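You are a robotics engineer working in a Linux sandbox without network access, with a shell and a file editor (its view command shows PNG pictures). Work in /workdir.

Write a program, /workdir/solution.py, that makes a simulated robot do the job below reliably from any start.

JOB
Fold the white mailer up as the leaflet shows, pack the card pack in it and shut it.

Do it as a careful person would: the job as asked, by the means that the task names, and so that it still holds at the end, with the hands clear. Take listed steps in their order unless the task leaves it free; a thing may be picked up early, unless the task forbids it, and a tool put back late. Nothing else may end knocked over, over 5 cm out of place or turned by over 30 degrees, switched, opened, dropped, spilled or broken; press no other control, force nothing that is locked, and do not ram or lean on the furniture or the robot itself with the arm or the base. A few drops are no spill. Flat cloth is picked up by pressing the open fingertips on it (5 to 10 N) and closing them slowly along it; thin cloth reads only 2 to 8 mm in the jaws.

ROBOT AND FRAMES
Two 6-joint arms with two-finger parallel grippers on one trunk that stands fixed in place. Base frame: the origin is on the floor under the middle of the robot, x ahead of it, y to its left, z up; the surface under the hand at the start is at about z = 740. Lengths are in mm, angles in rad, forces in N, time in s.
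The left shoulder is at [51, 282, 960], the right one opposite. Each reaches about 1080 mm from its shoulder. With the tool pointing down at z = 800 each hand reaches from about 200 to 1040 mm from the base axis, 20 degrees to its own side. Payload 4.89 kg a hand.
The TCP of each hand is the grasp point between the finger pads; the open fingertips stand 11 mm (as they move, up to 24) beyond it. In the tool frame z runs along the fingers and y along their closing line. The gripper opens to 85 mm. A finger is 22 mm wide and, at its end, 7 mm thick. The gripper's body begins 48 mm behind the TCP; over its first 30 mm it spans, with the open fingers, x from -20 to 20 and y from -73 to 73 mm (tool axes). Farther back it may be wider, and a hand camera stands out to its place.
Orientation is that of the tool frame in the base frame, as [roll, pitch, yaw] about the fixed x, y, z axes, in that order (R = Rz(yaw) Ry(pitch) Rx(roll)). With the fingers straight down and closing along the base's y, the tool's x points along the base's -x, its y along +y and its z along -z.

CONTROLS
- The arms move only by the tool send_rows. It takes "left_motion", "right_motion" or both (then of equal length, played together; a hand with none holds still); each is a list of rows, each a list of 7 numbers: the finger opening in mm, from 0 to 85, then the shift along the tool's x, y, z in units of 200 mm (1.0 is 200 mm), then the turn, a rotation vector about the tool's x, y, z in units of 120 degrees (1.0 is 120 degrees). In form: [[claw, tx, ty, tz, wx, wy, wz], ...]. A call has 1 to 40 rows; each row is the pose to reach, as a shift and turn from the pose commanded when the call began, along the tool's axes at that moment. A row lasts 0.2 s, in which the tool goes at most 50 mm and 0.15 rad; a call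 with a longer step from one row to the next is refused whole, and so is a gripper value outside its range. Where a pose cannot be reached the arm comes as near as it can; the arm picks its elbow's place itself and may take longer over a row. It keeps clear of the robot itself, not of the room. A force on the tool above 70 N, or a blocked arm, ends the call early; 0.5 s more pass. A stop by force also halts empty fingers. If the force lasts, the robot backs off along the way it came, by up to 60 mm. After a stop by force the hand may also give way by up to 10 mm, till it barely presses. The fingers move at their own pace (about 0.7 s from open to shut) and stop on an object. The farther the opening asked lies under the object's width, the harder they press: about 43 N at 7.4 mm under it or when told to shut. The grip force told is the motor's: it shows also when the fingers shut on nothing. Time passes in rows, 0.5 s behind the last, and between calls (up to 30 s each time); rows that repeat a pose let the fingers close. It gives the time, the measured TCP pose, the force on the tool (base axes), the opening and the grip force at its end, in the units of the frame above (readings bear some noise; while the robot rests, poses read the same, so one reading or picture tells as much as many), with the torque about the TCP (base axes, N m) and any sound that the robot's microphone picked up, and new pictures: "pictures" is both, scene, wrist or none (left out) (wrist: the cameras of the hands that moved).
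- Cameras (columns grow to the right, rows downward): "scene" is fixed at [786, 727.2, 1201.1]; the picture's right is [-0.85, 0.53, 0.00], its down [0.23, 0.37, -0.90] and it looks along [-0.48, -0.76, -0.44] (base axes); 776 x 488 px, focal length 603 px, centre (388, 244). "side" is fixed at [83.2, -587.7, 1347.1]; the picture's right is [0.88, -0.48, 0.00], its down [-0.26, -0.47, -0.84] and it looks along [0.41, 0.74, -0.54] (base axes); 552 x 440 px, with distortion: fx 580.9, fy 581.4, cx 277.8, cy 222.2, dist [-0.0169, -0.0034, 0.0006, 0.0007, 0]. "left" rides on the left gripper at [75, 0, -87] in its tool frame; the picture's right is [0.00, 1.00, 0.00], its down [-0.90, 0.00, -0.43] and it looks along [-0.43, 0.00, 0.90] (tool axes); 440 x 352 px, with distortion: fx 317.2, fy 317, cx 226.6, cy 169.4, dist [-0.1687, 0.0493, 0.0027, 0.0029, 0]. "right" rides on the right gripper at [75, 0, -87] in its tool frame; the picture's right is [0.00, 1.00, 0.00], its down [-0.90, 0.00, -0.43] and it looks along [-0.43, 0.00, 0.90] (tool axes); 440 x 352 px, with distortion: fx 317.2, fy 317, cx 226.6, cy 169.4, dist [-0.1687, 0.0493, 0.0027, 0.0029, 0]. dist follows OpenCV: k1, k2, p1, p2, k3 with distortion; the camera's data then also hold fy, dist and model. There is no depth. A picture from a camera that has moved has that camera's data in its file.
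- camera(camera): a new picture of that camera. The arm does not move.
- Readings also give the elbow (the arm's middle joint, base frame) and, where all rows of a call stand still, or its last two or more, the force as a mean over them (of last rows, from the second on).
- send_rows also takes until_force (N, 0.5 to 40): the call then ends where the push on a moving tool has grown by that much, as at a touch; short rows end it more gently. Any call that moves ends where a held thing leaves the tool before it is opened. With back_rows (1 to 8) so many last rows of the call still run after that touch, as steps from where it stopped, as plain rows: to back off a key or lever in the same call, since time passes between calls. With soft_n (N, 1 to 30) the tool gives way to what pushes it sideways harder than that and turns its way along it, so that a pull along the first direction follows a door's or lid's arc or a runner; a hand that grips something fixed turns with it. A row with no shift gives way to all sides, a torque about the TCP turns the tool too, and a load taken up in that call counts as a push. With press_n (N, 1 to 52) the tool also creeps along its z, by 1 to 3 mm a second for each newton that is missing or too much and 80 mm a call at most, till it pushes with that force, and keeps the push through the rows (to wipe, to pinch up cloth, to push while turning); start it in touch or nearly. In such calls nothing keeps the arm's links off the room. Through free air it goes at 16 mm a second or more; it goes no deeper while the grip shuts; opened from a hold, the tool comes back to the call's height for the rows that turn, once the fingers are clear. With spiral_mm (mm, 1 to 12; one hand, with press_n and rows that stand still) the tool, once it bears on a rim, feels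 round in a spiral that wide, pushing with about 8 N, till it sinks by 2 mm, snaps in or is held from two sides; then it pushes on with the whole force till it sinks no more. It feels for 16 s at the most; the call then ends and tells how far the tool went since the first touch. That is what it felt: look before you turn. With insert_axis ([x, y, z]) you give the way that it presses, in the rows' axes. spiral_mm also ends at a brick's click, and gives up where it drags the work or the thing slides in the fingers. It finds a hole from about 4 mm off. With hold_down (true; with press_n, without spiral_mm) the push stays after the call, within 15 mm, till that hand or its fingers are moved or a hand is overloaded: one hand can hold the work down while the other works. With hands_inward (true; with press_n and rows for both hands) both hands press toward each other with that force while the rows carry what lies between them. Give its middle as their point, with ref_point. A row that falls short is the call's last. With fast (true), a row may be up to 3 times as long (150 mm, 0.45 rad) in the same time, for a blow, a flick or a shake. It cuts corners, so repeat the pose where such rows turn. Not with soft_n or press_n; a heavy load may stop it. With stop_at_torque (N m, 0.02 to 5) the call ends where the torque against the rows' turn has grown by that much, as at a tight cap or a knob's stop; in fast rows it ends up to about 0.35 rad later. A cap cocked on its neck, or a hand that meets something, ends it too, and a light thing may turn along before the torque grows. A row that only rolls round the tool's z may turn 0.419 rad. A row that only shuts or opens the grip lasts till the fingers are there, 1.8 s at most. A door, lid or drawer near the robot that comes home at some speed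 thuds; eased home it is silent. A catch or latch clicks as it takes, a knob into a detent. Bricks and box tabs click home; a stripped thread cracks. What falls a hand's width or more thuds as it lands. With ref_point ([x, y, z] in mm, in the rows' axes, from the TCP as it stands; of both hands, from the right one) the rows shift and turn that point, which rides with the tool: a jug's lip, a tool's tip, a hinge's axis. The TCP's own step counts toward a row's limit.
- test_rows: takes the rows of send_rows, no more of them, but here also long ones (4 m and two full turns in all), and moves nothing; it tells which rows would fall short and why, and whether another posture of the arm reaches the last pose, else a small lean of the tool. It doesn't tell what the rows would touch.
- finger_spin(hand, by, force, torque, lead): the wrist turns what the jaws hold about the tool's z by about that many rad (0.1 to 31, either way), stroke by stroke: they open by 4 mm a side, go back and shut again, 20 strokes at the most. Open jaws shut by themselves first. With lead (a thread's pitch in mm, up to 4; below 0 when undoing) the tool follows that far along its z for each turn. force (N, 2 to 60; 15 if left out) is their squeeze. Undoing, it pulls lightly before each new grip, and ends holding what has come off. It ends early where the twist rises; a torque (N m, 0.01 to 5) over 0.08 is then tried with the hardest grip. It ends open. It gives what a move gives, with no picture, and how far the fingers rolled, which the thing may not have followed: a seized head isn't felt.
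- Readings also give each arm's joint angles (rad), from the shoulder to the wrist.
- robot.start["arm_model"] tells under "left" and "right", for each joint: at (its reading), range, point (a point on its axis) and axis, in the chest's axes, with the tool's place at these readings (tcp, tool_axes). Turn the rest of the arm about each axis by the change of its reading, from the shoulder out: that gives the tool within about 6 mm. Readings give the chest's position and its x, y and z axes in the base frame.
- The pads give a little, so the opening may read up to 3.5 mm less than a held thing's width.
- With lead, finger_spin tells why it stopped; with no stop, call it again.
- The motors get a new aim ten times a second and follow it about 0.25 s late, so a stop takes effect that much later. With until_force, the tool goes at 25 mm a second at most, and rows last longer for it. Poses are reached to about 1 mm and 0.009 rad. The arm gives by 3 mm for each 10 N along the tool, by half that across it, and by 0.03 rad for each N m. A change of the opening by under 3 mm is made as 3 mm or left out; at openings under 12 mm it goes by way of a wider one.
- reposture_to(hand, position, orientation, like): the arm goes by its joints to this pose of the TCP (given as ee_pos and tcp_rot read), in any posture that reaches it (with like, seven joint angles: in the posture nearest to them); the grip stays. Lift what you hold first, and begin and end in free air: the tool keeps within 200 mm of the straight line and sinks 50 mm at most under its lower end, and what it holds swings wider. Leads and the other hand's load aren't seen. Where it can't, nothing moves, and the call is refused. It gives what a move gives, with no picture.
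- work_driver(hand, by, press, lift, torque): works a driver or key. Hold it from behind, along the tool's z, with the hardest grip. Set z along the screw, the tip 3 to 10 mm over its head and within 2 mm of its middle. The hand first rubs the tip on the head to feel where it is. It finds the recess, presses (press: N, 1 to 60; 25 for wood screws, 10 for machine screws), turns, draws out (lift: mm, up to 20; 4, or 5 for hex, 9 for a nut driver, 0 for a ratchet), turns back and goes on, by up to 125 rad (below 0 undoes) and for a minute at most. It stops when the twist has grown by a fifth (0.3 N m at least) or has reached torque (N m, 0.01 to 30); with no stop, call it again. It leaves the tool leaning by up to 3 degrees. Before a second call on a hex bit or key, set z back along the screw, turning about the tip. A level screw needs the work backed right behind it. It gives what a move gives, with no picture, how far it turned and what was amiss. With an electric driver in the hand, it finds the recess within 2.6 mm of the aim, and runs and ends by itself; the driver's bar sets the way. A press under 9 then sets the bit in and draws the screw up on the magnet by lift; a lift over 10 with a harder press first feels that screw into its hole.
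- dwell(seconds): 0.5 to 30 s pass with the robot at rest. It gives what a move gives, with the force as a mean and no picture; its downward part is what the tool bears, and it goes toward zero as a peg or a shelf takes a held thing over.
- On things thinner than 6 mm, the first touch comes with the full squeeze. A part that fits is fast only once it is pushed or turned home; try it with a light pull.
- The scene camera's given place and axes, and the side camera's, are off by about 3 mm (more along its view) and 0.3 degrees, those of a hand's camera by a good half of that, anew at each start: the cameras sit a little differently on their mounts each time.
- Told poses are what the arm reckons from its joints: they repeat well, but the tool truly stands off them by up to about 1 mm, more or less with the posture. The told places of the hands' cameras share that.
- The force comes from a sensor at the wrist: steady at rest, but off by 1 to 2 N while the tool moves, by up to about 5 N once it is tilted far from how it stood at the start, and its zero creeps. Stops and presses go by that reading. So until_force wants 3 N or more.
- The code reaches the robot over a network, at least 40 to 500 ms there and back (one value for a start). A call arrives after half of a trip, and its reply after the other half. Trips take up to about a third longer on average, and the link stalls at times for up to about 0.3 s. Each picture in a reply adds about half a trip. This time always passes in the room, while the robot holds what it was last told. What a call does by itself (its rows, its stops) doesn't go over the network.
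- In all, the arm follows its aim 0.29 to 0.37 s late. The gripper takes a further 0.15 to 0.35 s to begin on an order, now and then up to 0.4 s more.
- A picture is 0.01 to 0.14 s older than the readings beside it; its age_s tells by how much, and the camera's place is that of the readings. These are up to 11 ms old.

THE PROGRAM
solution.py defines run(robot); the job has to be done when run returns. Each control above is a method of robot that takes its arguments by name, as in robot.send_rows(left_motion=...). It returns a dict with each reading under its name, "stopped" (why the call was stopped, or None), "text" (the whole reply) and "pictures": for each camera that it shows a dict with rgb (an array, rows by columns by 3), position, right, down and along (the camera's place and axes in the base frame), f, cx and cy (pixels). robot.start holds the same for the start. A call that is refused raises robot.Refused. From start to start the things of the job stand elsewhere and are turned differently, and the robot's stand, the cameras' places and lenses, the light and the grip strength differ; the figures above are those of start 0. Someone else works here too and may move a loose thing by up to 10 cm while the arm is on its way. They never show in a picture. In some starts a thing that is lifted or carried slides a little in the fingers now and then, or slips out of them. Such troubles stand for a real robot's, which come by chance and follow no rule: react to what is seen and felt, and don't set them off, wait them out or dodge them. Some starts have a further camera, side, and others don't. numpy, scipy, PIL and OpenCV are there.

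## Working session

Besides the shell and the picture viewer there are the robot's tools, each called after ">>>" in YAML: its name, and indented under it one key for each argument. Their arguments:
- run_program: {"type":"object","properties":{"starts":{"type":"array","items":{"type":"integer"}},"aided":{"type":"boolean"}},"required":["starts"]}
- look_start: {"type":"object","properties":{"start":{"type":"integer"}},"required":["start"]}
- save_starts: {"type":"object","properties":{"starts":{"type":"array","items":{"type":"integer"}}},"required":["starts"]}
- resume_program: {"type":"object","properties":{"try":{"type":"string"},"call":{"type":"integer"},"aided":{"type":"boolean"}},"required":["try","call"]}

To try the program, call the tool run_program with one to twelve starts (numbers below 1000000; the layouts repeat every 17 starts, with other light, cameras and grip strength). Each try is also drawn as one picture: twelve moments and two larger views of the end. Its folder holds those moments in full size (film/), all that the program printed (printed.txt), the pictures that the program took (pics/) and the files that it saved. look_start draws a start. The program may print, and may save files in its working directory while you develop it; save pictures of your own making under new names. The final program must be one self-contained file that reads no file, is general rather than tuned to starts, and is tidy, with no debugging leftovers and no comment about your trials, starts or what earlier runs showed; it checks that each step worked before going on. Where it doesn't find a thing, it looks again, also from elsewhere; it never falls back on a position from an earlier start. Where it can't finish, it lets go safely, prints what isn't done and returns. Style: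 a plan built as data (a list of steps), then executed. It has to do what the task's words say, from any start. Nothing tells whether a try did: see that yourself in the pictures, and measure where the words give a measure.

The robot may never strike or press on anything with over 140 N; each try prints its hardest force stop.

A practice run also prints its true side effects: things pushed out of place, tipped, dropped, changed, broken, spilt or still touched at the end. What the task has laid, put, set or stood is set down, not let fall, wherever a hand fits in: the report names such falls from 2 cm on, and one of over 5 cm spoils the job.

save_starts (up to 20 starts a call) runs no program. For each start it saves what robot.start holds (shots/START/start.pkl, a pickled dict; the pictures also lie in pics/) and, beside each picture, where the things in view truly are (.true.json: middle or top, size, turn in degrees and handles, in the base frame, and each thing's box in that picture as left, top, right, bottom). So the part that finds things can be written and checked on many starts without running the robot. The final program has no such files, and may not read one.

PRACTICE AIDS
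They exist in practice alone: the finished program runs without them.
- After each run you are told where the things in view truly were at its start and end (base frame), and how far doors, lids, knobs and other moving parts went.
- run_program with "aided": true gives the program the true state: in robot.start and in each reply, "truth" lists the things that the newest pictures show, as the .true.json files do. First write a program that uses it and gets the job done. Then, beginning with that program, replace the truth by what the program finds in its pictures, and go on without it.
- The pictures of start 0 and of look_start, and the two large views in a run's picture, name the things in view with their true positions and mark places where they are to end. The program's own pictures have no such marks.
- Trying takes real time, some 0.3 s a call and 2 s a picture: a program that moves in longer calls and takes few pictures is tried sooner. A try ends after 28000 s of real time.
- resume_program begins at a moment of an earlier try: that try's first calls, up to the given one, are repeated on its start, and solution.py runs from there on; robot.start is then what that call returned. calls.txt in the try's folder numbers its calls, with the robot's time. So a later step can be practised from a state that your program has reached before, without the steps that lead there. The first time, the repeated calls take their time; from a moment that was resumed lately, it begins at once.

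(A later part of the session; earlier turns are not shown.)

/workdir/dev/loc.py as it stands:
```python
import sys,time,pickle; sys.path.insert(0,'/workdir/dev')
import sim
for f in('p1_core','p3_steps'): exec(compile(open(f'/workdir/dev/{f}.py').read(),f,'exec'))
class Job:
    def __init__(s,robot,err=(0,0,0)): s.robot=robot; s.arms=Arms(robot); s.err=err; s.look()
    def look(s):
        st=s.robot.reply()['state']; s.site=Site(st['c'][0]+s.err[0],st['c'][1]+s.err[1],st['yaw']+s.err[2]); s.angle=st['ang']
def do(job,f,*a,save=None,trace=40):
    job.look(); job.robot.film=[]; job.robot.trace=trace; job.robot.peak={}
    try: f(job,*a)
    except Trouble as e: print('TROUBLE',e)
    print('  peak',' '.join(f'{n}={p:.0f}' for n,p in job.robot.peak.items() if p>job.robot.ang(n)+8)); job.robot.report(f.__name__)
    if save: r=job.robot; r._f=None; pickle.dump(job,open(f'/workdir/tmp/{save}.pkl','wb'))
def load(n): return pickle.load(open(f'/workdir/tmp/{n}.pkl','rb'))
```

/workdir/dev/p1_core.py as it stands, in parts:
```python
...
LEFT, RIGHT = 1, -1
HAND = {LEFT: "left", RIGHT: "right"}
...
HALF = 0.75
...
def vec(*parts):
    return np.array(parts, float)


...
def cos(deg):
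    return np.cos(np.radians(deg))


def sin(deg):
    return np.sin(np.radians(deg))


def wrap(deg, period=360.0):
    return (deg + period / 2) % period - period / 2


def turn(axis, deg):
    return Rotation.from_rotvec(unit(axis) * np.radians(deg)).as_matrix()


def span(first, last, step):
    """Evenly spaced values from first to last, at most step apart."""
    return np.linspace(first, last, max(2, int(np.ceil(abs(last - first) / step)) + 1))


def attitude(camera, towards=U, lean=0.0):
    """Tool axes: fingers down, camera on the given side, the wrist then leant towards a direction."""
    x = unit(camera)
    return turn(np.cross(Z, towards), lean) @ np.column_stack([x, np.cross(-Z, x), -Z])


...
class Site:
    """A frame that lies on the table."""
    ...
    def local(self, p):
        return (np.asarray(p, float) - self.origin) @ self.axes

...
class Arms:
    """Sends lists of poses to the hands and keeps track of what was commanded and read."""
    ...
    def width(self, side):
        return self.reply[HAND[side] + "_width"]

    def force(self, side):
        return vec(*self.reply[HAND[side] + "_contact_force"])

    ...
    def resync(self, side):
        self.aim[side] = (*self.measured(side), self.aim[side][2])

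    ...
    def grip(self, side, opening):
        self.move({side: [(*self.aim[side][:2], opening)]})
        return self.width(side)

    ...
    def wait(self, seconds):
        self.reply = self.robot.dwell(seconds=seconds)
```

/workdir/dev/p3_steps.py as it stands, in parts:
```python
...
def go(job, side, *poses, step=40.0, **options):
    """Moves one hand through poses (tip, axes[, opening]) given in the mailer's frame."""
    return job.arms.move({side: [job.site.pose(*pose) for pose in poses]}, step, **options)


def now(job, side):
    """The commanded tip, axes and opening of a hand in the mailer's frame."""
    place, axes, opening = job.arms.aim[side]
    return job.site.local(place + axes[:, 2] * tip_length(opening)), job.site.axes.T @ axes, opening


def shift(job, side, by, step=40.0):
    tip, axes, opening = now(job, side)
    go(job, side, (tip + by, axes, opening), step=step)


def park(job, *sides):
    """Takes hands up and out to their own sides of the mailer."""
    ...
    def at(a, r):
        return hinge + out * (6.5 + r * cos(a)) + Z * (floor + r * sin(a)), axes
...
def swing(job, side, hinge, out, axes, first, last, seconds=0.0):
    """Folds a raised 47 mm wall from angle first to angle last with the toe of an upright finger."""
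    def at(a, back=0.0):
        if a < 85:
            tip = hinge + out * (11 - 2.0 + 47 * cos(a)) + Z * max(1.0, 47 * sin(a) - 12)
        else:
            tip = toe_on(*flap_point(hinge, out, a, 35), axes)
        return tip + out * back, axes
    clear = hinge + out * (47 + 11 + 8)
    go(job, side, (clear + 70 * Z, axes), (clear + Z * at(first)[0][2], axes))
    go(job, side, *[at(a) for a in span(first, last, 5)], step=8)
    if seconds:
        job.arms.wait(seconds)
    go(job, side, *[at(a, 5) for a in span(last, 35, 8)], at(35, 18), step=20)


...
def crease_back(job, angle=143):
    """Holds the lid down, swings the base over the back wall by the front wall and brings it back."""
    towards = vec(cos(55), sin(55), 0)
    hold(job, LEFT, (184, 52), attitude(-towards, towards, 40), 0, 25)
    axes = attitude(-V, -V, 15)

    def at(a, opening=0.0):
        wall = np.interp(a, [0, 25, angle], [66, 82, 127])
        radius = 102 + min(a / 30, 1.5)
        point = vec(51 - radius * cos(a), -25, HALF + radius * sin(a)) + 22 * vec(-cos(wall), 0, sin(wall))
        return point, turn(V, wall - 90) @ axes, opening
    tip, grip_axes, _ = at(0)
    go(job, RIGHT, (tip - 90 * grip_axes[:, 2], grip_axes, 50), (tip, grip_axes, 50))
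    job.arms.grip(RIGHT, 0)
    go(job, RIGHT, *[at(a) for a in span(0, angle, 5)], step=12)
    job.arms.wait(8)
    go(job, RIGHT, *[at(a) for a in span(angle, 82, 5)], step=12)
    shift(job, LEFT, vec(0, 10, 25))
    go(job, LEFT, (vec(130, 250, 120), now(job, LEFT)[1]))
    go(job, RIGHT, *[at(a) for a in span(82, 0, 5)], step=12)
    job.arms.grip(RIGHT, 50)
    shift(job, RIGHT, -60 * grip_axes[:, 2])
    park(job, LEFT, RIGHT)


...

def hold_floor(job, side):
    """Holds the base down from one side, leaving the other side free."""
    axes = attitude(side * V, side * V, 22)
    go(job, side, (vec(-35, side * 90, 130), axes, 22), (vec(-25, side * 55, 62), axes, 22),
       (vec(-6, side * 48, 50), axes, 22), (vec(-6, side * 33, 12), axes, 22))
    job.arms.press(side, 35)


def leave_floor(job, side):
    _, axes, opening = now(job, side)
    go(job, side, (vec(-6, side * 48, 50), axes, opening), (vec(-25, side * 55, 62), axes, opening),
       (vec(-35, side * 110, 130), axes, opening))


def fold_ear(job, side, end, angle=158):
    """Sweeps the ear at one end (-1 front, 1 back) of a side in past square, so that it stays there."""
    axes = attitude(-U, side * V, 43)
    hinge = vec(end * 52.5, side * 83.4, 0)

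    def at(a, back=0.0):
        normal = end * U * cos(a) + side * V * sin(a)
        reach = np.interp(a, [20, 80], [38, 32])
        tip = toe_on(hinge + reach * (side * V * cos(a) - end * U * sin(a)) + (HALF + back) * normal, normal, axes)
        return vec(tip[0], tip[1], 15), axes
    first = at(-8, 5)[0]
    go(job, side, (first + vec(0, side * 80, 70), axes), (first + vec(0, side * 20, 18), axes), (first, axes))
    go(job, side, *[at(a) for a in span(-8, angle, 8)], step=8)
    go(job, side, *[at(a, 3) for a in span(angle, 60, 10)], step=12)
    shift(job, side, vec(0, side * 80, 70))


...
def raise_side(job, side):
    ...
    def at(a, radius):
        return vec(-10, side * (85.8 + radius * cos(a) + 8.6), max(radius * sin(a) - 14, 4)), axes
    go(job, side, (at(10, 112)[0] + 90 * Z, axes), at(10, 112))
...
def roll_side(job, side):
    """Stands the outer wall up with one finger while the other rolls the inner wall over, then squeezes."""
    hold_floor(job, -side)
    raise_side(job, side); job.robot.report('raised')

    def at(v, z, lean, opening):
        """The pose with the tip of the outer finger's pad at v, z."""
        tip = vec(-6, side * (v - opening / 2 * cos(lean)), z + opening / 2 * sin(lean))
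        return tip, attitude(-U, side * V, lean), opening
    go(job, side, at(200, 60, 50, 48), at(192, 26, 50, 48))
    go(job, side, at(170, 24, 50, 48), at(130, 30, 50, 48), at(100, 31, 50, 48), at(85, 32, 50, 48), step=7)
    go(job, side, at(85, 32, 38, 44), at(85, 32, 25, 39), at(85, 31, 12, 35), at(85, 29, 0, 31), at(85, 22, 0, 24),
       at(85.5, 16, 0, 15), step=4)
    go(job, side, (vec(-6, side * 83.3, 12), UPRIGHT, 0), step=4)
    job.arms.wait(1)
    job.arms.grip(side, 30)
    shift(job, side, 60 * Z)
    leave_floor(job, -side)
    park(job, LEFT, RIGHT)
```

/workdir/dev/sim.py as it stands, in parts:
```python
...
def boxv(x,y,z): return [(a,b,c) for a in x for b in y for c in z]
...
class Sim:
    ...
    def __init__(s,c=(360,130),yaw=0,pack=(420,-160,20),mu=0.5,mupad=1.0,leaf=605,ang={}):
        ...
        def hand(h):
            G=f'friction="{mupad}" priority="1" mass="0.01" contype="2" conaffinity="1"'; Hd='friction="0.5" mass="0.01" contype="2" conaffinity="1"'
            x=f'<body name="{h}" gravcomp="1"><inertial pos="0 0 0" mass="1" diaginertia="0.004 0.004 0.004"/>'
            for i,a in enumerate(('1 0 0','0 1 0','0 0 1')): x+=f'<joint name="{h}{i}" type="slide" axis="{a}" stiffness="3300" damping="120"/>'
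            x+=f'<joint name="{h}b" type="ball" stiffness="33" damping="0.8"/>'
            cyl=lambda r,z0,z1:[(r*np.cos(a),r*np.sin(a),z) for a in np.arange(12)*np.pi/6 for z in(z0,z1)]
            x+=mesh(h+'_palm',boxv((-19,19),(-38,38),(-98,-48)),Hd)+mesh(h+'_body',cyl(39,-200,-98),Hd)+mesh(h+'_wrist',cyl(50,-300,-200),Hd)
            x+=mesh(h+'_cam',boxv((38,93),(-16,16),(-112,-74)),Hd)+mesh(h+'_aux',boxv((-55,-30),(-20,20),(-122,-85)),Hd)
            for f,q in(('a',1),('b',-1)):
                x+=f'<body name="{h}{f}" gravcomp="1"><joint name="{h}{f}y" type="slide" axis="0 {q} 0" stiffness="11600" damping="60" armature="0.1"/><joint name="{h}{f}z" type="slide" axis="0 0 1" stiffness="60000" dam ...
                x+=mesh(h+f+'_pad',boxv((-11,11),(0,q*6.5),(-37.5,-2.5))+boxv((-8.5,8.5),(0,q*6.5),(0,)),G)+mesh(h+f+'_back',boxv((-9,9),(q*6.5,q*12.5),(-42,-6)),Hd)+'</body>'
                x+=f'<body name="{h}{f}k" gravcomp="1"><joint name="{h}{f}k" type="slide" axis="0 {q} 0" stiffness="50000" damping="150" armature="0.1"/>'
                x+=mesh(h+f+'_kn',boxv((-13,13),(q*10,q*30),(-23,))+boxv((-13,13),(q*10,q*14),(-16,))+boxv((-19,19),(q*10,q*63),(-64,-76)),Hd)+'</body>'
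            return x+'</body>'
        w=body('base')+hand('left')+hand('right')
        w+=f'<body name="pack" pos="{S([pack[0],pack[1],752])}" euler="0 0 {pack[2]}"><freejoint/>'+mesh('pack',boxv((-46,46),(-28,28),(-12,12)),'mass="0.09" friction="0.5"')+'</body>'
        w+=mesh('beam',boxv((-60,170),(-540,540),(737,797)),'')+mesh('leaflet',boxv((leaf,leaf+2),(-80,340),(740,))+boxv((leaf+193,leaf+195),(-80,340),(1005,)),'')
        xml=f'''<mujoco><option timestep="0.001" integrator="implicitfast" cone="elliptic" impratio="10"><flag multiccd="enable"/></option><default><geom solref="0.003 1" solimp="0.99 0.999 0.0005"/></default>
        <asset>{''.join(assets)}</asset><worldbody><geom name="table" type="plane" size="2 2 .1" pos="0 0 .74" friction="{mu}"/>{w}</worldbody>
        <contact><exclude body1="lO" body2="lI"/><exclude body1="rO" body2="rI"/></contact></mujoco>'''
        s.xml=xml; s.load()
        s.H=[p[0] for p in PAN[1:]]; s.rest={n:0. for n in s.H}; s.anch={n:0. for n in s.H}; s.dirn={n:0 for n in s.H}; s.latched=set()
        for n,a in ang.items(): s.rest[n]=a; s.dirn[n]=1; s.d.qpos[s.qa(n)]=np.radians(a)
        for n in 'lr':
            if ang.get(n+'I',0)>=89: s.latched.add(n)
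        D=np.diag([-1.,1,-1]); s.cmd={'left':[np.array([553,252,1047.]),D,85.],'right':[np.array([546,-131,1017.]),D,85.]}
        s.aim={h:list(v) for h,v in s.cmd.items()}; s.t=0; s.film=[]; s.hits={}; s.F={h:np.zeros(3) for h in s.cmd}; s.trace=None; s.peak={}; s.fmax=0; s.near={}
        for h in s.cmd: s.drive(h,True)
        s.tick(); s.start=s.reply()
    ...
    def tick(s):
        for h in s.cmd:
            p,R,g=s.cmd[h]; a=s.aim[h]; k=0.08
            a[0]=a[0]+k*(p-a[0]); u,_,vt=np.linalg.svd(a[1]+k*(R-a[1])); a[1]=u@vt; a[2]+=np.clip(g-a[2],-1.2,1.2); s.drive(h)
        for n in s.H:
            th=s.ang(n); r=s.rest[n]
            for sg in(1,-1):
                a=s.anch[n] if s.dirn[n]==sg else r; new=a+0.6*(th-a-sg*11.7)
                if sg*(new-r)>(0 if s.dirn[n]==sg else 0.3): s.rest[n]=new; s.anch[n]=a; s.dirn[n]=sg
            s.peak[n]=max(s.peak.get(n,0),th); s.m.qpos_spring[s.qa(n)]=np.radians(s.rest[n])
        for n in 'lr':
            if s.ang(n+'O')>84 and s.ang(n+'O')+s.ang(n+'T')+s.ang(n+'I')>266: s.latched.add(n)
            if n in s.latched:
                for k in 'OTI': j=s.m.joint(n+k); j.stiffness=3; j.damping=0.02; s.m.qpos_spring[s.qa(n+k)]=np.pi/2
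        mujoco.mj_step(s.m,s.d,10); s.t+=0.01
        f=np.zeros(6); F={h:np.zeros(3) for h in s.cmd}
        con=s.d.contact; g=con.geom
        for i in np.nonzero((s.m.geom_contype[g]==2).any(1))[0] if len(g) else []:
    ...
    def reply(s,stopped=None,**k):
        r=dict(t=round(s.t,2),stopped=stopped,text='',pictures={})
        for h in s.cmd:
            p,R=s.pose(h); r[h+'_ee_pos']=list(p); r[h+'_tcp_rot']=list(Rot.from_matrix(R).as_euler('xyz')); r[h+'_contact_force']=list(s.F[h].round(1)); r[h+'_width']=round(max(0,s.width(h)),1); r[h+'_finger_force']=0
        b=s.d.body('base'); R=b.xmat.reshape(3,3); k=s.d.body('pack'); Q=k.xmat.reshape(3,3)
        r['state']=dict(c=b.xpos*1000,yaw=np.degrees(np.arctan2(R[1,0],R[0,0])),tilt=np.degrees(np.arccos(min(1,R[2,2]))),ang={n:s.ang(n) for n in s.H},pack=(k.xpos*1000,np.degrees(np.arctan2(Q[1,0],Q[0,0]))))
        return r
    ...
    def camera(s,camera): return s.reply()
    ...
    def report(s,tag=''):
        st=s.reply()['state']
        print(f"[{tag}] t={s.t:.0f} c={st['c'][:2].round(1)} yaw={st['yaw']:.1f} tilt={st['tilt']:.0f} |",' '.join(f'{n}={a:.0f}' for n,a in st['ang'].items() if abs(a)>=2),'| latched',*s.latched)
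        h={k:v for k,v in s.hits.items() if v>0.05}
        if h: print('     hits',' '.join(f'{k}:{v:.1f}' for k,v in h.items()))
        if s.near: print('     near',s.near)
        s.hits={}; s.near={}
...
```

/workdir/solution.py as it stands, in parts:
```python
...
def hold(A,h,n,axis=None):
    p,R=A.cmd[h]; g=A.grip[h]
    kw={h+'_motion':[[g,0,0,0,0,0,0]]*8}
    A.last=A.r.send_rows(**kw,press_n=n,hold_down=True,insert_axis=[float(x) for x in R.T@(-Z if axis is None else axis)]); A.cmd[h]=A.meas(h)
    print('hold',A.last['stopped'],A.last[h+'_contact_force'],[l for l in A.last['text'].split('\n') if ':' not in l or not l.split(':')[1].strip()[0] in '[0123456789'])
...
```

View /workdir/tmp/b.png

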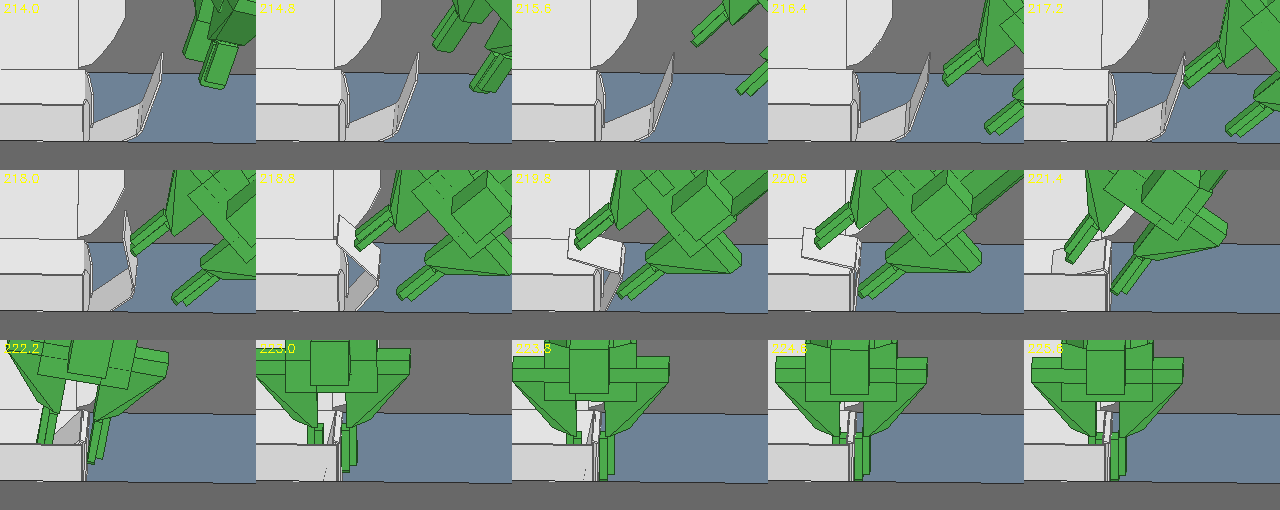

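```bash
cd /workdir; python3 - <<'EOF'
s=open('dev/p3_steps.py').read()
a=s.index('def hold_floor'); b=s.index('def fold_ear(')
s=s[:a]+'''def hold_front(job, side):
    """Pinches the front wall near one end, which holds the tray and leaves its other side free."""
    wall = float(np.clip(job.angle["F"], 78, 90))
    axes = turn(V, wall - 90) @ attitude(side * V, side * V, 22)
    tip = vec(-51 - 17 * cos(wall), side * 42, HALF + 17 * sin(wall))
    go(job, side, (tip - 100 * axes[:, 2], axes, 34), (tip, axes, 34))
    job.arms.grip(side, 0)


def let_go(job, side, opening=34):
    job.arms.grip(side, opening)
    shift(job, side, -70 * now(job, side)[1][:, 2])


'''+s[b:]
s=s.replace('hold_floor','hold_front').replace('leave_floor','let_go').replace("; job.robot.report('raised')","; job.note('raised')").replace("max(radius * sin(a) - 14, 4)","max(radius * sin(a) - 14, 4.5)")
s=s.replace("    job.arms.wait(1)\n    job.arms.grip(side, 30)","    job.arms.wait(1); job.note('squeezed')\n    job.arms.grip(side, 30)")
s=s.replace("    job.arms.wait(8)\n    go(job, RIGHT, *[at(a) for a in span(angle, 82","    job.arms.wait(8); job.note('over')\n    go(job, RIGHT, *[at(a) for a in span(angle, 82")
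s=s.replace("        job.arms.wait(seconds)\n","        job.arms.wait(seconds); job.note('over')\n")
s=s.replace("for a in span(-8, angle, 8)], step=8)\n","for a in span(-8, angle, 8)], step=8); job.note('ear')\n")
s=s.replace("at(85, 32, 50, 48), step=7)\n","at(85, 32, 50, 48), step=7); job.note('up')\n")
open('dev/p3_steps.py','w').write(s)
s=open('dev/loc.py').read()
s=s.replace("    def look(s):","    def note(s,t):\n        if getattr(s,'verbose',0): s.robot.report(t)\n    def look(s):")
open('dev/loc.py','w').write(s)
EOF
cat > dev/aided.py <<'EOF'


SHORT={'front wall':'F','back wall':'B','lid':'Lid','tuck flap':'T','left lid wing':'lW','right lid wing':'rW','left front ear':'lfe','right front ear':'rfe','left back ear':'lbe','right back ear':'rbe','left outer wall':'lO','right outer wall':'rO','left wall top':'lT','right wall top':'rT','left inner wall':'lI','right inner wall':'rI'}
def truth(r):
    t=r.get('truth',[]); t=t if isinstance(t,list) else t['things']
    return {x['name'].replace('white mailer ',''):x for x in t}
class Job:
    def __init__(s,robot,cam='side'): s.robot=robot; s.arms=Arms(robot); s.angle={n:0 for n in SHORT.values()}; s.cam=cam; s.site=None; s.n=0
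    def see(s,tag):
        r=s.robot.camera(camera=s.cam); T=truth(r); m=T.get('white mailer',{}); s.T=T; s.n+=1
        cv2.imwrite(f'n{s.n:02d}_{tag}.png',r['pictures'][s.cam]['rgb'][:,:,::-1])
        s.angle.update({SHORT[n]:T[n]['now'] for n in SHORT if n in T})
        import re as _re
        snd=[l for l in s.arms.heard.split('\n') if _re.search('sound|click|reach|thud|meet',l)]; s.arms.heard=''
        print(f"[{s.n} {tag}] t={s.arms.reply['t']:.0f}",m.get('centre'),m.get('yaw',0)+90,' '.join(f"{SHORT[n]}={T[n]['now']:.0f}" for n in SHORT if n in T and abs(T[n]['now'])>=1.5),'F',*[s.arms.force(h).round().astype(int) for h in HAND],'w',*[round(s.arms.width(h)) for h in HAND],*snd)
        return T
    def note(s,t): s.see(t)
    def look(s,tag='look'):
        T=s.see(tag); m=T['white mailer']; yaw=m['yaw']+90
        if 'front wall' in T: a=T['front wall']['axis']; y2=np.degrees(np.arctan2(-a[0],a[1])); yaw=(yaw+y2)/2 if abs(wrap(y2-yaw))<2 else yaw
        s.site=Site(m['centre'][0],m['centre'][1],wrap(yaw))
def play(robot,steps,cam='side'):
    job=Job(robot,cam); job.look()
    for f,*a in steps:
        try: f(job,*a)
        except Trouble as e: print('TROUBLE',f.__name__,e); job.see('trouble'); return job
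        job.look(f.__name__)
    return job
EOF
cat > dev/mk.sh <<'EOF'
#!/bin/bash
# usage: mk.sh < run-part
cd /workdir; cat dev/p1_core.py dev/p3_steps.py dev/aided.py - > solution.py; python3 -m py_compile solution.py
EOF
chmod +x dev/mk.sh
cat > tmp/t1.py <<'EOF'
exec(open('dev/loc.py').read())
job=load('cf')
do(job,fold_ears,RIGHT);do(job,fold_ears,LEFT,save='ears')
do(job,roll_side,RIGHT,save='r',trace=20)
do(job,roll_side,LEFT,save='tray')
EOF
time python3 tmp/t1.py
dev/mk.sh <<'EOF'
def run(robot):
    play(robot,[(park,LEFT,RIGHT),(start_side,LEFT),(start_side,RIGHT),(start_front,),(crease_back,),(crease_front,),(fold_ears,RIGHT),(fold_ears,LEFT),(roll_side,RIGHT),(roll_side,LEFT)])
EOF
```

```text
  peak B=82 Lid=5 rfe=6 rI=34
[fold_ears] t=160 c=[274.6 267.2] yaw=-19.4 tilt=0 | F=85 B=56 Lid=-7 lI=24 rfe=-14 rI=24 | latched
     hits La_pad>F:278.1 Lb_pad>F:1585.2 Rb_pad>rI:23.4 Rb_back>rI:20.9 Ra_pad>rI:23.1 Lb_back>F:1380.3 La_pad>base:265.3 Lb_pad>base:226.8 La_pad>rfe:77.3 Lb_pad>rfe:123.0 Ra_back>rI:42.0 Lb_kn>F:155.8 Lb_back>rfe:74.4
  peak B=57 lfe=144 lbe=142 lT=143 lI=41 rfe=0
[fold_ears] t=192 c=[276.2 271.6] yaw=-19.5 tilt=0 | F=85 B=42 Lid=-8 lfe=80 lbe=78 lT=78 rfe=-16 rI=24 | latched
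     hits Ra_kn>beam:30.5 Rb_pad>F:82.3 Ra_pad>F:89.6 Lb_pad>lfe:7.0 La_pad>lO:67.8 La_pad>lT:43.9 La_back>lI:59.6 Lb_back>lfe:4.0 La_back>lO:7.4 La_pad>base:112.9 Lb_back>lbe:29.6 La_pad>lI:36.9 Lb_pad>lI:29.8 Lb_pad>lT:3.3 Lb_kn>lI:24.2 La_kn>lI:33.9 Lb_pad>lbe:21.4 Lb_pad>B:7.3 La_pad>lbe:17.3 Lb_back>lI:18.6
     near {'room': (0, 'righta_kn', 'beam', 187.6)}
  peak rfe=8 rT=10 rI=34
[roll_side] t=227 c=[314.  380.8] yaw=-19.5 tilt=0 | F=85 B=42 Lid=-8 lfe=80 lbe=78 lT=78 rfe=-9 rI=24 | latched
     hits La_pad>F:262.7 Lb_pad>F:295.0 Rb_kn>beam:44.9 La_pad>rfe:237.8 Lb_pad>rfe:254.4 Ra_pad>rI:10.2 Ra_back>rI:5.4
     near {'room': (0, 'rightb_kn', 'beam', 212.2)}
  peak lT=80 lI=42 rfe=0
[roll_side] t=262 c=[292.3 318.5] yaw=-19.4 tilt=0 | F=85 B=42 Lid=-8 lfe=80 lbe=78 lT=67 lI=13 rfe=-9 rI=24 | latched
     hits Ra_pad>F:62.3 Rb_pad>F:63.1 La_pad>table:10.4 Lb_pad>table:10.4 La_pad>lI:24.9 Lb_pad>lI:34.7 Lb_pad>lT:22.3 Lb_pad>lO:3.5
     near {'room': (0, 'righta_kn', 'beam', 229.8)}
real	0m24.829s
user	0m24.664s
sys	0m0.120s
```

>>> run_program:
  starts: [13]
  aided: true

```text
start 13: the program ran to its end; ended at 299 s after 115 calls; force stops 1, the hardest at 70 N; side effects: none; picture: runs/016_start13/film.png
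truly, at the start (base frame, mm): white mailer middle [439.0, 173.0, 741.0], turned -93.0 degrees; card pack middle [502.0, -143.0, 752.0], turned -71.0 degrees; white mailer inside top [443.0, 173.0, 742.0], turned -93.0 degrees; white mailer right lid wing middle [584.0, 71.0, 741.0], turned to 0.0 degrees (shut 90.0, open 0.0); white mailer right back ear middle [506.0, 64.0, 741.0], turned to 0.0 degrees (shut 90.0, open 0.0); white mailer right inner wall middle [431.0, 13.0, 741.0], turned to 0.0 degrees (shut 90.0, open 0.0); white mailer left inner wall middle [447.0, 333.0, 741.0], turned to 0.0 degrees (shut 90.0, open 0.0); white mailer right wall top middle [432.0, 38.0, 741.0], turned to -0.0 degrees (shut 90.0, open 0.0); white mailer left wall top middle [446.0, 308.0, 741.0], turned to -0.0 degrees (shut 90.0, open 0.0); white mailer left back ear middle [517.0, 274.0, 741.0], turned to 0.0 degrees (shut 90.0, open 0.0); white mailer right outer wall middle [433.0, 64.0, 741.0], turned to -0.0 degrees (shut 90.0, open 0.0); mailer leaflet middle [818.0, 147.0, 873.0], turned -109.0 degrees; white mailer tuck flap middle [657.0, 162.0, 741.0], turned to -0.0 degrees (shut 90.0, open 0.0); white mailer left outer wall middle [444.0, 282.0, 741.0], turned to -0.0 degrees (shut 90.0, open 0.0); white mailer lid middle [586.0, 166.0, 741.0], turned to -0.0 degrees (shut 90.0, open 0.0); white mailer left lid wing middle [593.0, 260.0, 741.0], turned to 0.0 degrees (shut 90.0, open 0.0)
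truly, at the end (base frame, mm): white mailer middle [438.0, 171.0, 741.0], turned -86.0 degrees; card pack middle [502.0, -143.0, 752.0], turned -71.0 degrees; white mailer inside top [442.0, 172.0, 742.0], turned -86.0 degrees; white mailer left inner wall middle [427.0, 332.0, 742.0], turned to -0.2 degrees (shut 90.0, open 0.0); white mailer front wall middle [364.0, 167.0, 742.0], turned to 2.9 degrees (shut 90.0, open 0.0); white mailer right front ear middle [372.0, 62.0, 742.0], turned to 0.6 degrees (shut 90.0, open 0.0); white mailer right outer wall middle [444.0, 79.0, 764.0], turned to 74.3 degrees (shut 90.0, open 0.0); white mailer right wall top middle [444.0, 73.0, 789.0], turned to 1.1 degrees (shut 90.0, open 0.0); white mailer left wall top middle [429.0, 306.0, 741.0], turned to 0.9 degrees (shut 90.0, open 0.0); white mailer right inner wall middle [444.0, 74.0, 814.0], turned to 20.0 degrees (shut 90.0, open 0.0); white mailer left outer wall middle [430.0, 281.0, 741.0], turned to 0.4 degrees (shut 90.0, open 0.0); white mailer left front ear middle [358.0, 272.0, 743.0], turned to 1.2 degrees (shut 90.0, open 0.0); white mailer left back ear middle [494.0, 281.0, 759.0], turned to -0.2 degrees (shut 90.0, open 0.0); white mailer back wall middle [502.0, 176.0, 761.0], turned to 56.4 degrees (shut 90.0, open 0.0); white mailer right back ear middle [508.0, 71.0, 759.0], turned to -1.2 degrees (shut 90.0, open 0.0); white mailer left lid wing middle [532.0, 273.0, 826.0], turned to 0.5 degrees (shut 90.0, open 0.0)
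truly, parts that move: white mailer right lid wing turns from 90 (shut) to 0 (open) degrees: 0 at the start, 0 to 0.5 on the way, 0.4 at the end; white mailer right back ear turns from 90 (shut) to 0 (open) degrees: 0 at the start, -2.7 to 0.7 on the way, -1.2 at the end; white mailer right inner wall turns from 90 (shut) to 0 (open) degrees: 0 at the start, -0.6 to 46.3 on the way, 20 at the end; white mailer left inner wall turns from 90 (shut) to 0 (open) degrees: 0 at the start, -0.6 to 0 on the way, -0.2 at the end; white mailer right wall top turns from 90 (shut) to 0 (open) degrees: -0 at the start, -0 to 9.3 on the way, 1.1 at the end; white mailer left wall top turns from 90 (shut) to 0 (open) degrees: -0 at the start, -0 to 2.3 on the way, 0.9 at the end; white mailer left back ear turns from 90 (shut) to 0 (open) degrees: 0 at the start, -1.5 to 0.6 on the way, -0.2 at the end; white mailer right outer wall turns from 90 (shut) to 0 (open) degrees: -0 at the start, -0.5 to 141 on the way, 74.3 at the end
[1 look] t=0 [439.0, 173.0, 741.0] -3.0  F [0 0 0] [0 0 0] w 85 85
[2 park] t=3 [439.0, 173.0, 741.0] -3.0  F [ 0 -1  1] [ 0 -1  0] w 85 85
[3 start_side] t=27 [439.0, 173.0, 741.0] -3.0  F [ 0  0 -1] [0 0 0] w 0 49
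[4 start_side] t=50 [439.0, 173.0, 741.0] -3.0 rI=19 F [ 0 -1  0] [ 0 -1  0] w 49 0
[5 start_front] t=88 [442.0, 174.0, 741.0] -1.0 F=51 rI=19 F [0 0 0] [0 0 0] w 49 0
[6 over] t=116 [536.0, 171.0, 779.0] -1.0 F=-17 B=135 Lid=9 T=2 F [-4 -1 25] [ 0 -3  0] w 0 2
[7 crease_back] t=137 [451.0, 173.0, 741.0] -1.0 rI=18 F [1 0 0] [ 0 -1  0] w 0 50
[8 over] t=161 [452.0, 173.0, 741.0] -1.0 F=15 B=70 Lid=6 lT=2 F [-1 -2 35] [ 0 -1  1] w 31 0
[9 crease_front] t=170 [452.0, 173.0, 741.0] -1.0 rI=18 F [0 0 0] [ 0 -1  1] w 30 0
[10 ear] t=183 [470.0, 169.0, 741.0] -1.0 B=70 rI=18 F [1 0 1] [ 3 -1  1] w 0 0
[11 ear] t=196 [457.0, 190.0, 741.0] -2.0 B=54 Lid=5 rI=18 F [0 0 1] [ 3 -1  1] w 0 0
[12 fold_ears] t=207 [442.0, 192.0, 741.0] -2.0 Lid=5 rI=18 F [0 0 0] [ 0 -1  0] w 34 0
[13 ear] t=222 [443.0, 191.0, 741.0] -2.0 F=3 B=56 rI=18 F [0 1 1] [ 2 -1  1] w 0 0
[14 ear] t=234 [431.0, 148.0, 741.0] 0.0 F=3 B=56 Lid=5 F [-2  1  2] [ 2 -1  2] w 0 0
[15 fold_ears] t=246 [431.0, 148.0, 741.0] 0.0 Lid=5 rI=18 F [1 0 0] [ 0 -1  0] w 0 34
[16 raised] t=264 [448.0, 149.0, 741.0] 0.0 B=58 rO=37 rI=20 F [0 1 1] [2 0 1] w 0 0
[17 up] t=272 [449.0, 150.0, 741.0] 1.0 B=58 rO=104 rT=4 rI=25 F [0 0 2] [ 3 -2  1] w 0 48
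[18 squeezed] t=279 [449.0, 150.0, 741.0] 1.0 B=54 rO=125 rI=20 F [1 1 2] [ 0 -1  2] w 0 0
[19 roll_side] t=288 [438.0, 171.0, 741.0] 4.0 Lid=5 rO=74 rI=20 F [ 0 -1  0] [ 0 -1  0] w 34 30
TROUBLE roll_side a move was stopped: stopped in row 15 (left hand): the force on the tool passed its limit at 70 N (the readings are from after the stop); the commanded pose is now the measured one
[20 trouble] t=299 [438.0, 171.0, 741.0] 4.0 F=3 B=56 rO=74 rI=20 F [0 0 0] [3 0 0] w 4 0
```

```bash
cd /workdir; ls runs/016_start13 | head -40; cat > dev/mont.py <<'EOF'
import sys,glob,cv2,numpy as np
# usage: mont.py run x0 y0 x1 y1 scale cols n1 n2 ...
run=glob.glob(f'/workdir/runs/{sys.argv[1]}*')[0]; x0,y0,x1,y1=map(int,sys.argv[2:6]); sc=float(sys.argv[6]); cols=int(sys.argv[7]); T=[]
for n in sys.argv[8:]:
    f=glob.glob(f'{run}/n{int(n):02d}_*.png')[0]; im=cv2.imread(f)[y0:y1,x0:x1]; im=cv2.resize(im,None,fx=sc,fy=sc,interpolation=cv2.INTER_CUBIC)
    im=(255*(im/255.)**0.75).astype(np.uint8); cv2.putText(im,f.split('/')[-1][1:-4],(3,13),0,0.45,(0,255,255)); T.append(im)
T+=[T[0]*0]*(-len(T)%cols); cv2.imwrite('/workdir/tmp/a.png',np.vstack([np.hstack(T[i:i+cols]) for i in range(0,len(T),cols)]))
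EOF
python3 dev/mont.py 016 100 120 440 400 1.25 3 3 5 6 7 8 9; sed -n 1,40p runs/016_start13/calls.txt | cut -c1-150
```

```text
calls.txt
film
film.png
n01_look.png
n02_park.png
n03_start_side.png
n04_start_side.png
n05_start_front.png
n06_over.png
n07_crease_back.png
n08_over.png
n09_crease_front.png
n10_ear.png
n11_ear.png
n12_fold_ears.png
n13_ear.png
n14_ear.png
n15_fold_ears.png
n16_raised.png
n17_up.png
n18_squeezed.png
n19_roll_side.png
n20_trouble.png
pics
printed.txt
solution.py
1 0.2 s camera
2 2.6 s send_rows
3 2.9 s camera
4 7.0 s send_rows
5 9.5 s send_rows
6 12.3 s send_rows
7 14.2 s send_rows
8 16.7 s send_rows
9 20.4 s send_rows
10 22.0 s send_rows
11 23.4 s send_rows
12 26.9 s send_rows
13 27.1 s camera
14 31.2 s send_rows
15 33.7 s send_rows
16 35.5 s send_rows
17 37.5 s send_rows
18 40.0 s send_rows
19 43.7 s send_rows
20 45.4 s send_rows
21 46.9 s send_rows
22 50.3 s send_rows
23 50.6 s camera
24 54.6 s send_rows
25 57.1 s send_rows
26 61.0 s send_rows
27 63.0 s send_rows
28 65.4 s send_rows
29 68.5 s send_rows
30 70.2 s send_rows
31 73.8 s send_rows
32 79.3 s send_rows
33 82.6 s send_rows
34 83.9 s send_rows
35 87.6 s send_rows
36 87.8 s camera
37 91.3 s send_rows
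38 93.8 s send_rows
39 97.9 s send_rows
40 99.8 s send_rows
```

View /workdir/tmp/a.png

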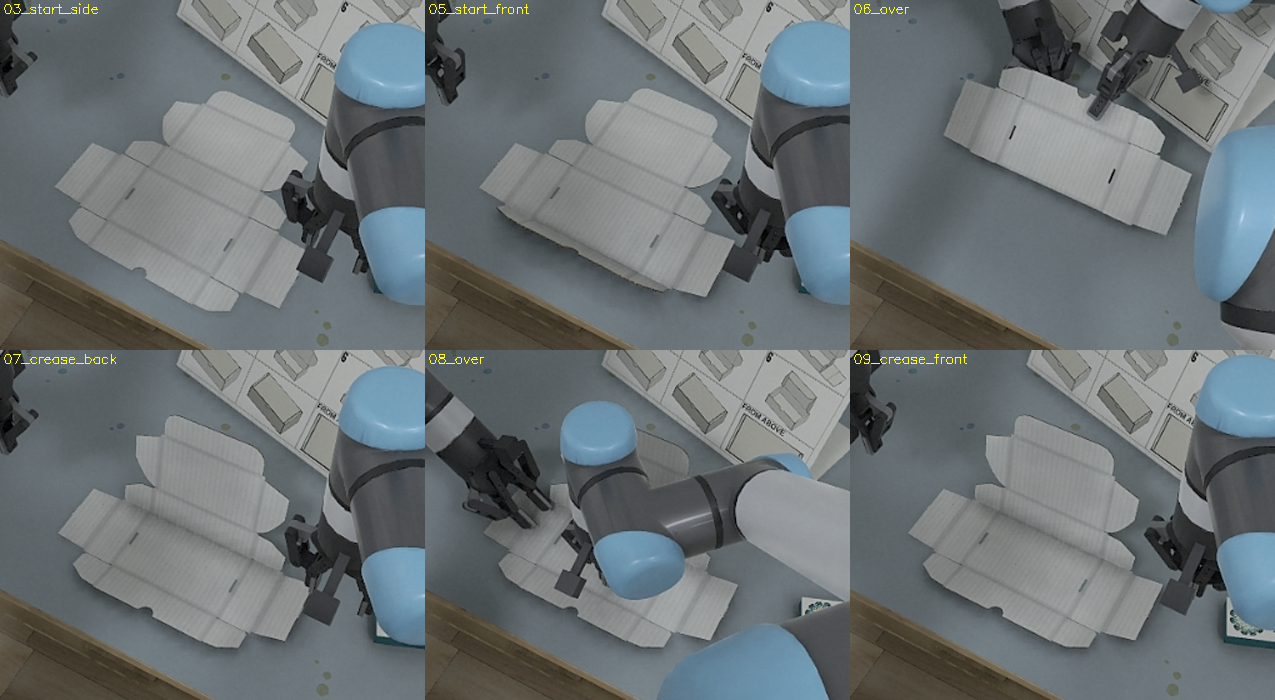

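```bash
cd /workdir
python3 - <<'EOF'
s=open('dev/sim.py').read()
s=s.replace("boxv((-9,9),(q*6.5,q*12.5),(-42,-6))","boxv((-9,9),(q*1.5,q*12.5),(-42,-6))").replace('stiffness="11600" damping="60"','stiffness="6000" damping="80"')
a=s.index("            for sg in(1,-1):"); b=s.index("            s.peak[n]=")
s=s[:a]+"            s.anch[n]=max(s.anch[n],abs(th),11.7); up=0.4*s.anch[n]+7; s.rest[n]=min(max(r,th-up),th+max(11.7,0.38*up))\n"+s[b:]
s=s.replace("s.rest[n]=a; s.dirn[n]=1;","s.rest[n]=a; s.anch[n]=a/0.6+11.7;")
open('dev/sim.py','w').write(s)
EOF
dev/mk.sh <<'EOF'
def run(robot):
    job=Job(robot); job.look(); park(job,LEFT,RIGHT); A=job.arms
    for side in (LEFT,RIGHT):
        hold(job, -side, (0, side * 108), attitude(side * V, -side * V, 30), 50)
        hinge=vec(-24,side*135.3,0); out=side*V; length=47.7; axes=UPRIGHT
        loc=lambda: job.site.local(A.tip(side))
        start = hinge + out * (length + 15)
        go(job, side, (start + 110 * Z, axes), (start + 6 * Z, axes))
        for k in range(2):
            go(job, side, (start - 5 * Z, axes), step=2, until_force=4); print('touch',loc().round(2),A.force(side))
            floor=loc()[2]; go(job, side, (start + 4 * Z, axes))
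        def at(a, r, dz): return hinge + out * (6.5 + r * cos(a)) + Z * (floor + dz + r * sin(a)), axes
        for dz in (0.2,0,-0.3,-0.6,-1):
            go(job,side,at(0,length+8,dz),step=3); A.wait(0.6); print('  dz',dz,'z',round(loc()[2]-floor,2),'F',A.force(side))
        for dz,pre in ((0.6,5),(0.2,5),(-0.2,5),(-0.6,5),(-0.2,3),(-0.2,7),(-1.2,5)):
            go(job,side,at(0,length+8,3),at(0,length+4,dz),step=4); f0=A.force(side)
            go(job,side,at(0,length-pre,dz),step=2); f1=A.force(side); p1=loc()
            go(job,side,*[at(a,length-pre,dz) for a in (3,6,9,12)],step=4); f2=A.force(side)
            T=truth(robot.camera(camera='side')); n=HAND[side]+' inner wall'
            print(HAND[side],dz,pre,'tip',p1.round(1),'F',f0.round(1),f1.round(1),f2.round(1),'angle',T[n]['now'] if n in T else None,T['white mailer']['centre'][:2] if 'white mailer' in T else None)
            go(job,side,at(12,length+8,dz),step=8)
        park(job,LEFT,RIGHT); job.look()
EOF
```

```text
(no output)
```

>>> run_program:
  starts: [13]
  aided: true

```text
start 13: the program crashed; ended at 75 s after 50 calls; force stops 1, the hardest at 70 N; side effects: card mailer left side is still touched; picture: runs/017_start13/film.png
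truly, at the start (base frame, mm): white mailer middle [439.0, 173.0, 741.0], turned -93.0 degrees; card pack middle [502.0, -143.0, 752.0], turned -71.0 degrees; white mailer inside top [443.0, 173.0, 742.0], turned -93.0 degrees; white mailer right lid wing middle [584.0, 71.0, 741.0], turned to 0.0 degrees (shut 90.0, open 0.0); white mailer right back ear middle [506.0, 64.0, 741.0], turned to 0.0 degrees (shut 90.0, open 0.0); white mailer right inner wall middle [431.0, 13.0, 741.0], turned to 0.0 degrees (shut 90.0, open 0.0); white mailer left inner wall middle [447.0, 333.0, 741.0], turned to 0.0 degrees (shut 90.0, open 0.0); white mailer right wall top middle [432.0, 38.0, 741.0], turned to -0.0 degrees (shut 90.0, open 0.0); white mailer left wall top middle [446.0, 308.0, 741.0], turned to -0.0 degrees (shut 90.0, open 0.0); white mailer left back ear middle [517.0, 274.0, 741.0], turned to 0.0 degrees (shut 90.0, open 0.0); white mailer right outer wall middle [433.0, 64.0, 741.0], turned to -0.0 degrees (shut 90.0, open 0.0); mailer leaflet middle [818.0, 147.0, 873.0], turned -109.0 degrees; white mailer tuck flap middle [657.0, 162.0, 741.0], turned to -0.0 degrees (shut 90.0, open 0.0); white mailer left outer wall middle [444.0, 282.0, 741.0], turned to -0.0 degrees (shut 90.0, open 0.0); white mailer lid middle [586.0, 166.0, 741.0], turned to -0.0 degrees (shut 90.0, open 0.0); white mailer left lid wing middle [593.0, 260.0, 741.0], turned to 0.0 degrees (shut 90.0, open 0.0)
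truly, at the end (base frame, mm): white mailer middle [439.0, 174.0, 741.0], turned -93.0 degrees; white mailer inside top [443.0, 174.0, 742.0], turned -93.0 degrees; white mailer left outer wall middle [445.0, 283.0, 741.0], turned to -0.0 degrees (shut 90.0, open 0.0); white mailer left wall top middle [447.0, 309.0, 741.0], turned to 0.8 degrees (shut 90.0, open 0.0); white mailer left inner wall middle [448.0, 334.0, 741.0], turned to -0.7 degrees (shut 90.0, open 0.0); white mailer left back ear middle [518.0, 275.0, 741.0], turned to 0.7 degrees (shut 90.0, open 0.0); white mailer left front ear middle [372.0, 283.0, 741.0], turned to 0.7 degrees (shut 90.0, open 0.0); white mailer back wall middle [514.0, 170.0, 741.0], turned to 0.0 degrees (shut 90.0, open 0.0); white mailer front wall middle [365.0, 178.0, 741.0], turned to 0.1 degrees (shut 90.0, open 0.0); white mailer left lid wing middle [594.0, 260.0, 741.0], turned to 0.5 degrees (shut 90.0, open 0.0); white mailer lid middle [587.0, 166.0, 741.0], turned to -0.0 degrees (shut 90.0, open 0.0); white mailer right outer wall middle [433.0, 65.0, 741.0], turned to 0.0 degrees (shut 90.0, open 0.0); white mailer right front ear middle [361.0, 73.0, 741.0], turned to -0.0 degrees (shut 90.0, open 0.0); white mailer tuck flap middle [657.0, 162.0, 741.0], turned to -0.0 degrees (shut 90.0, open 0.0); white mailer right lid wing middle [584.0, 71.0, 741.0], turned to -0.0 degrees (shut 90.0, open 0.0); white mailer right inner wall middle [430.0, 14.0, 741.0], turned to -0.0 degrees (shut 90.0, open 0.0)
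truly, parts that move: white mailer right lid wing turns from 90 (shut) to 0 (open) degrees: 0 at the start, 0 to 0 on the way, -0 at the end; white mailer right back ear turns from 90 (shut) to 0 (open) degrees: 0 at the start, 0 to 0 on the way, 0 at the end; white mailer right inner wall turns from 90 (shut) to 0 (open) degrees: 0 at the start, 0 to 0 on the way, -0 at the end; white mailer left inner wall turns from 90 (shut) to 0 (open) degrees: 0 at the start, -0.8 to 0 on the way, -0.7 at the end; white mailer right wall top turns from 90 (shut) to 0 (open) degrees: -0 at the start, -0 to -0 on the way, -0 at the end; white mailer left wall top turns from 90 (shut) to 0 (open) degrees: -0 at the start, -0 to 0.8 on the way, 0.8 at the end; white mailer left back ear turns from 90 (shut) to 0 (open) degrees: 0 at the start, 0 to 0.7 on the way, 0.7 at the end; white mailer right outer wall turns from 90 (shut) to 0 (open) degrees: -0 at the start, -0 to -0 on the way, 0 at the end
[1 look] t=0 [439.0, 173.0, 741.0] -3.0  F [0 0 0] [0 0 0] w 85 85
touch [-23.94 197.06  -0.4 ] [-0.2 -0.7  1.7]
touch [-24.11 198.35  -0.4 ] [-0.5 -0.8  2.8]
  dz 0.2 z 0.3 F [0.3 0.1 1.7]
  dz 0 z 0.3 F [0.4 0.2 1.5]
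  dz -0.3 z 0.3 F [ 0.4 -0.1  1.6]
  dz -0.6 z 0.3 F [-1.1 -0.7  2.5]
  dz -1 z 0.3 F [-1.  -0.6  2.5]
left 0.6 5 tip [-24.4 184.8   1.5] F [-0.1  0.4  0.5] [-0.2  2.2  4.7] [-0.6  0.3  0.3] angle -0.6 [439.0, 174.0]
left 0.2 5 tip [-23.8 185.2   1.6] F [-0.1  0.2  0. ] [-0.3  3.   5.1] [ 0.6  0.3 -0.4] angle -0.6 [439.0, 174.0]
left -0.2 5 tip [-23.8 185.1   1.6] F [ 0.6 -0.2  0.2] [0.6 2.6 5.2] [ 0.1  0.6 -0.2] angle -0.7 [439.0, 174.0]
left -0.6 5 tip [-23.9 185.1   1.4] F [-0.1  0.5  3. ] [-0.5  3.8  6.5] [ 0.2 -0.1 -0.5] angle -0.7 [439.0, 174.0]
left -0.2 3 tip [-24.  187.8   1. ] F [0.8 0.8 2. ] [0.1 3.2 5.1] [-0.4 -0.4 -0.1] angle -0.7 [439.0, 174.0]
left -0.2 7 tip [-23.6 184.    1.2] F [-0.3  1.5  2.9] [1.  3.4 7.3] [-0.2  0.7  0.1] angle -0.7 [439.0, 174.0]
Traceback (most recent call last):
  File "solution.py", line 417, in run
    go(job,side,at(0,length+8,3),at(0,length+4,dz),step=4); f0=A.force(side)
    ~~^^^^^^^^^^^^^^^^^^^^^^^^^^^^^^^^^^^^^^^^^^^^^^^^^^^^
  File "solution.py", line 188, in go
    return job.arms.move({side: [job.site.pose(*pose) for pose in poses]}, step, **options)
           ~~~~~~~~~~~~~^^^^^^^^^^^^^^^^^^^^^^^^^^^^^^^^^^^^^^^^^^^^^^^^^^^^^^^^^^^^^^^^^^^
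  File "solution.py", line 159, in move
    raise Trouble("a move was stopped: " + stopped)
<run_path>.Trouble: a move was stopped: stopped in row 5 (left hand): the force on the tool passed its limit at 70 N (the readings are from after the stop); the commanded pose is now the measured one
```

```bash
cd /workdir
dev/mk.sh <<'EOF'
def run(robot):
    job=Job(robot); job.look(); park(job,LEFT,RIGHT); A=job.arms; side=RIGHT
    hold(job, LEFT, (15, 30), attitude(-V, V, 35), 50)
    loc=lambda: job.site.local(A.tip(side)); out=-U; length=47
    for lean in (0,8):
        hinge=vec(-51,-30,0); axes=attitude(-V,U,lean); job.look()
        start = hinge + out * (length + 15)
        go(job, side, (start + 60 * Z, axes), (start + 6 * Z, axes))
        go(job, side, (start - 5 * Z, axes), step=2, until_force=4); A.wait(0.6); print('touch',loc().round(2),A.force(side)); floor=loc()[2]
        def at(a, r, dz): return hinge + out * (6.5 + r * cos(a)) + Z * (floor + dz + r * sin(a)), axes
        for dz,pre in ((0.2,1.5),(0.2,2.5),(0.2,3.5),(0.2,5),(0.2,6.5),(0.2,8),(0.7,3.5),(0.7,5),(-0.5,3.5),(-0.5,5),(-0.5,7),(0,-2),(0,-3),(0,-5)):
            go(job,side,at(0,length+6,2),step=4); go(job,side,at(0,length+3,dz),step=1); f0=A.force(side)
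            if pre>0:
                go(job,side,at(0,length-pre,dz),step=2); f1=A.force(side); p1=loc()
                go(job,side,*[at(a,length-pre,dz) for a in (3,6,9,11)],step=4)
            else:
                ax=(A.aim[side][1].T@job.site.axes@U).tolist()
                go(job,side,*[at(0,length+1,dz)]*8,press_n=-pre,insert_axis=ax); f1=A.force(side); p1=loc(); A.resync(side); t=now(job,side)[0]
                go(job,side,*[(t+Z*z,axes) for z in (2,4,6,8,9)],press_n=-pre,insert_axis=ax); A.resync(side)
            f2=A.force(side); T=truth(robot.camera(camera='side')); n='front wall'
            print(lean,dz,pre,'tip',p1[[0,2]].round(1),'F',f0[[0,2]],f1[[0,2]],f2[[0,2]],'angle',T[n]['now'] if n in T else None,T['white mailer']['centre'][0] if 'white mailer' in T else None)
            go(job,side,at(11,length+7,dz),step=8)
    park(job,LEFT,RIGHT)
EOF
```

```text
(no output)
```

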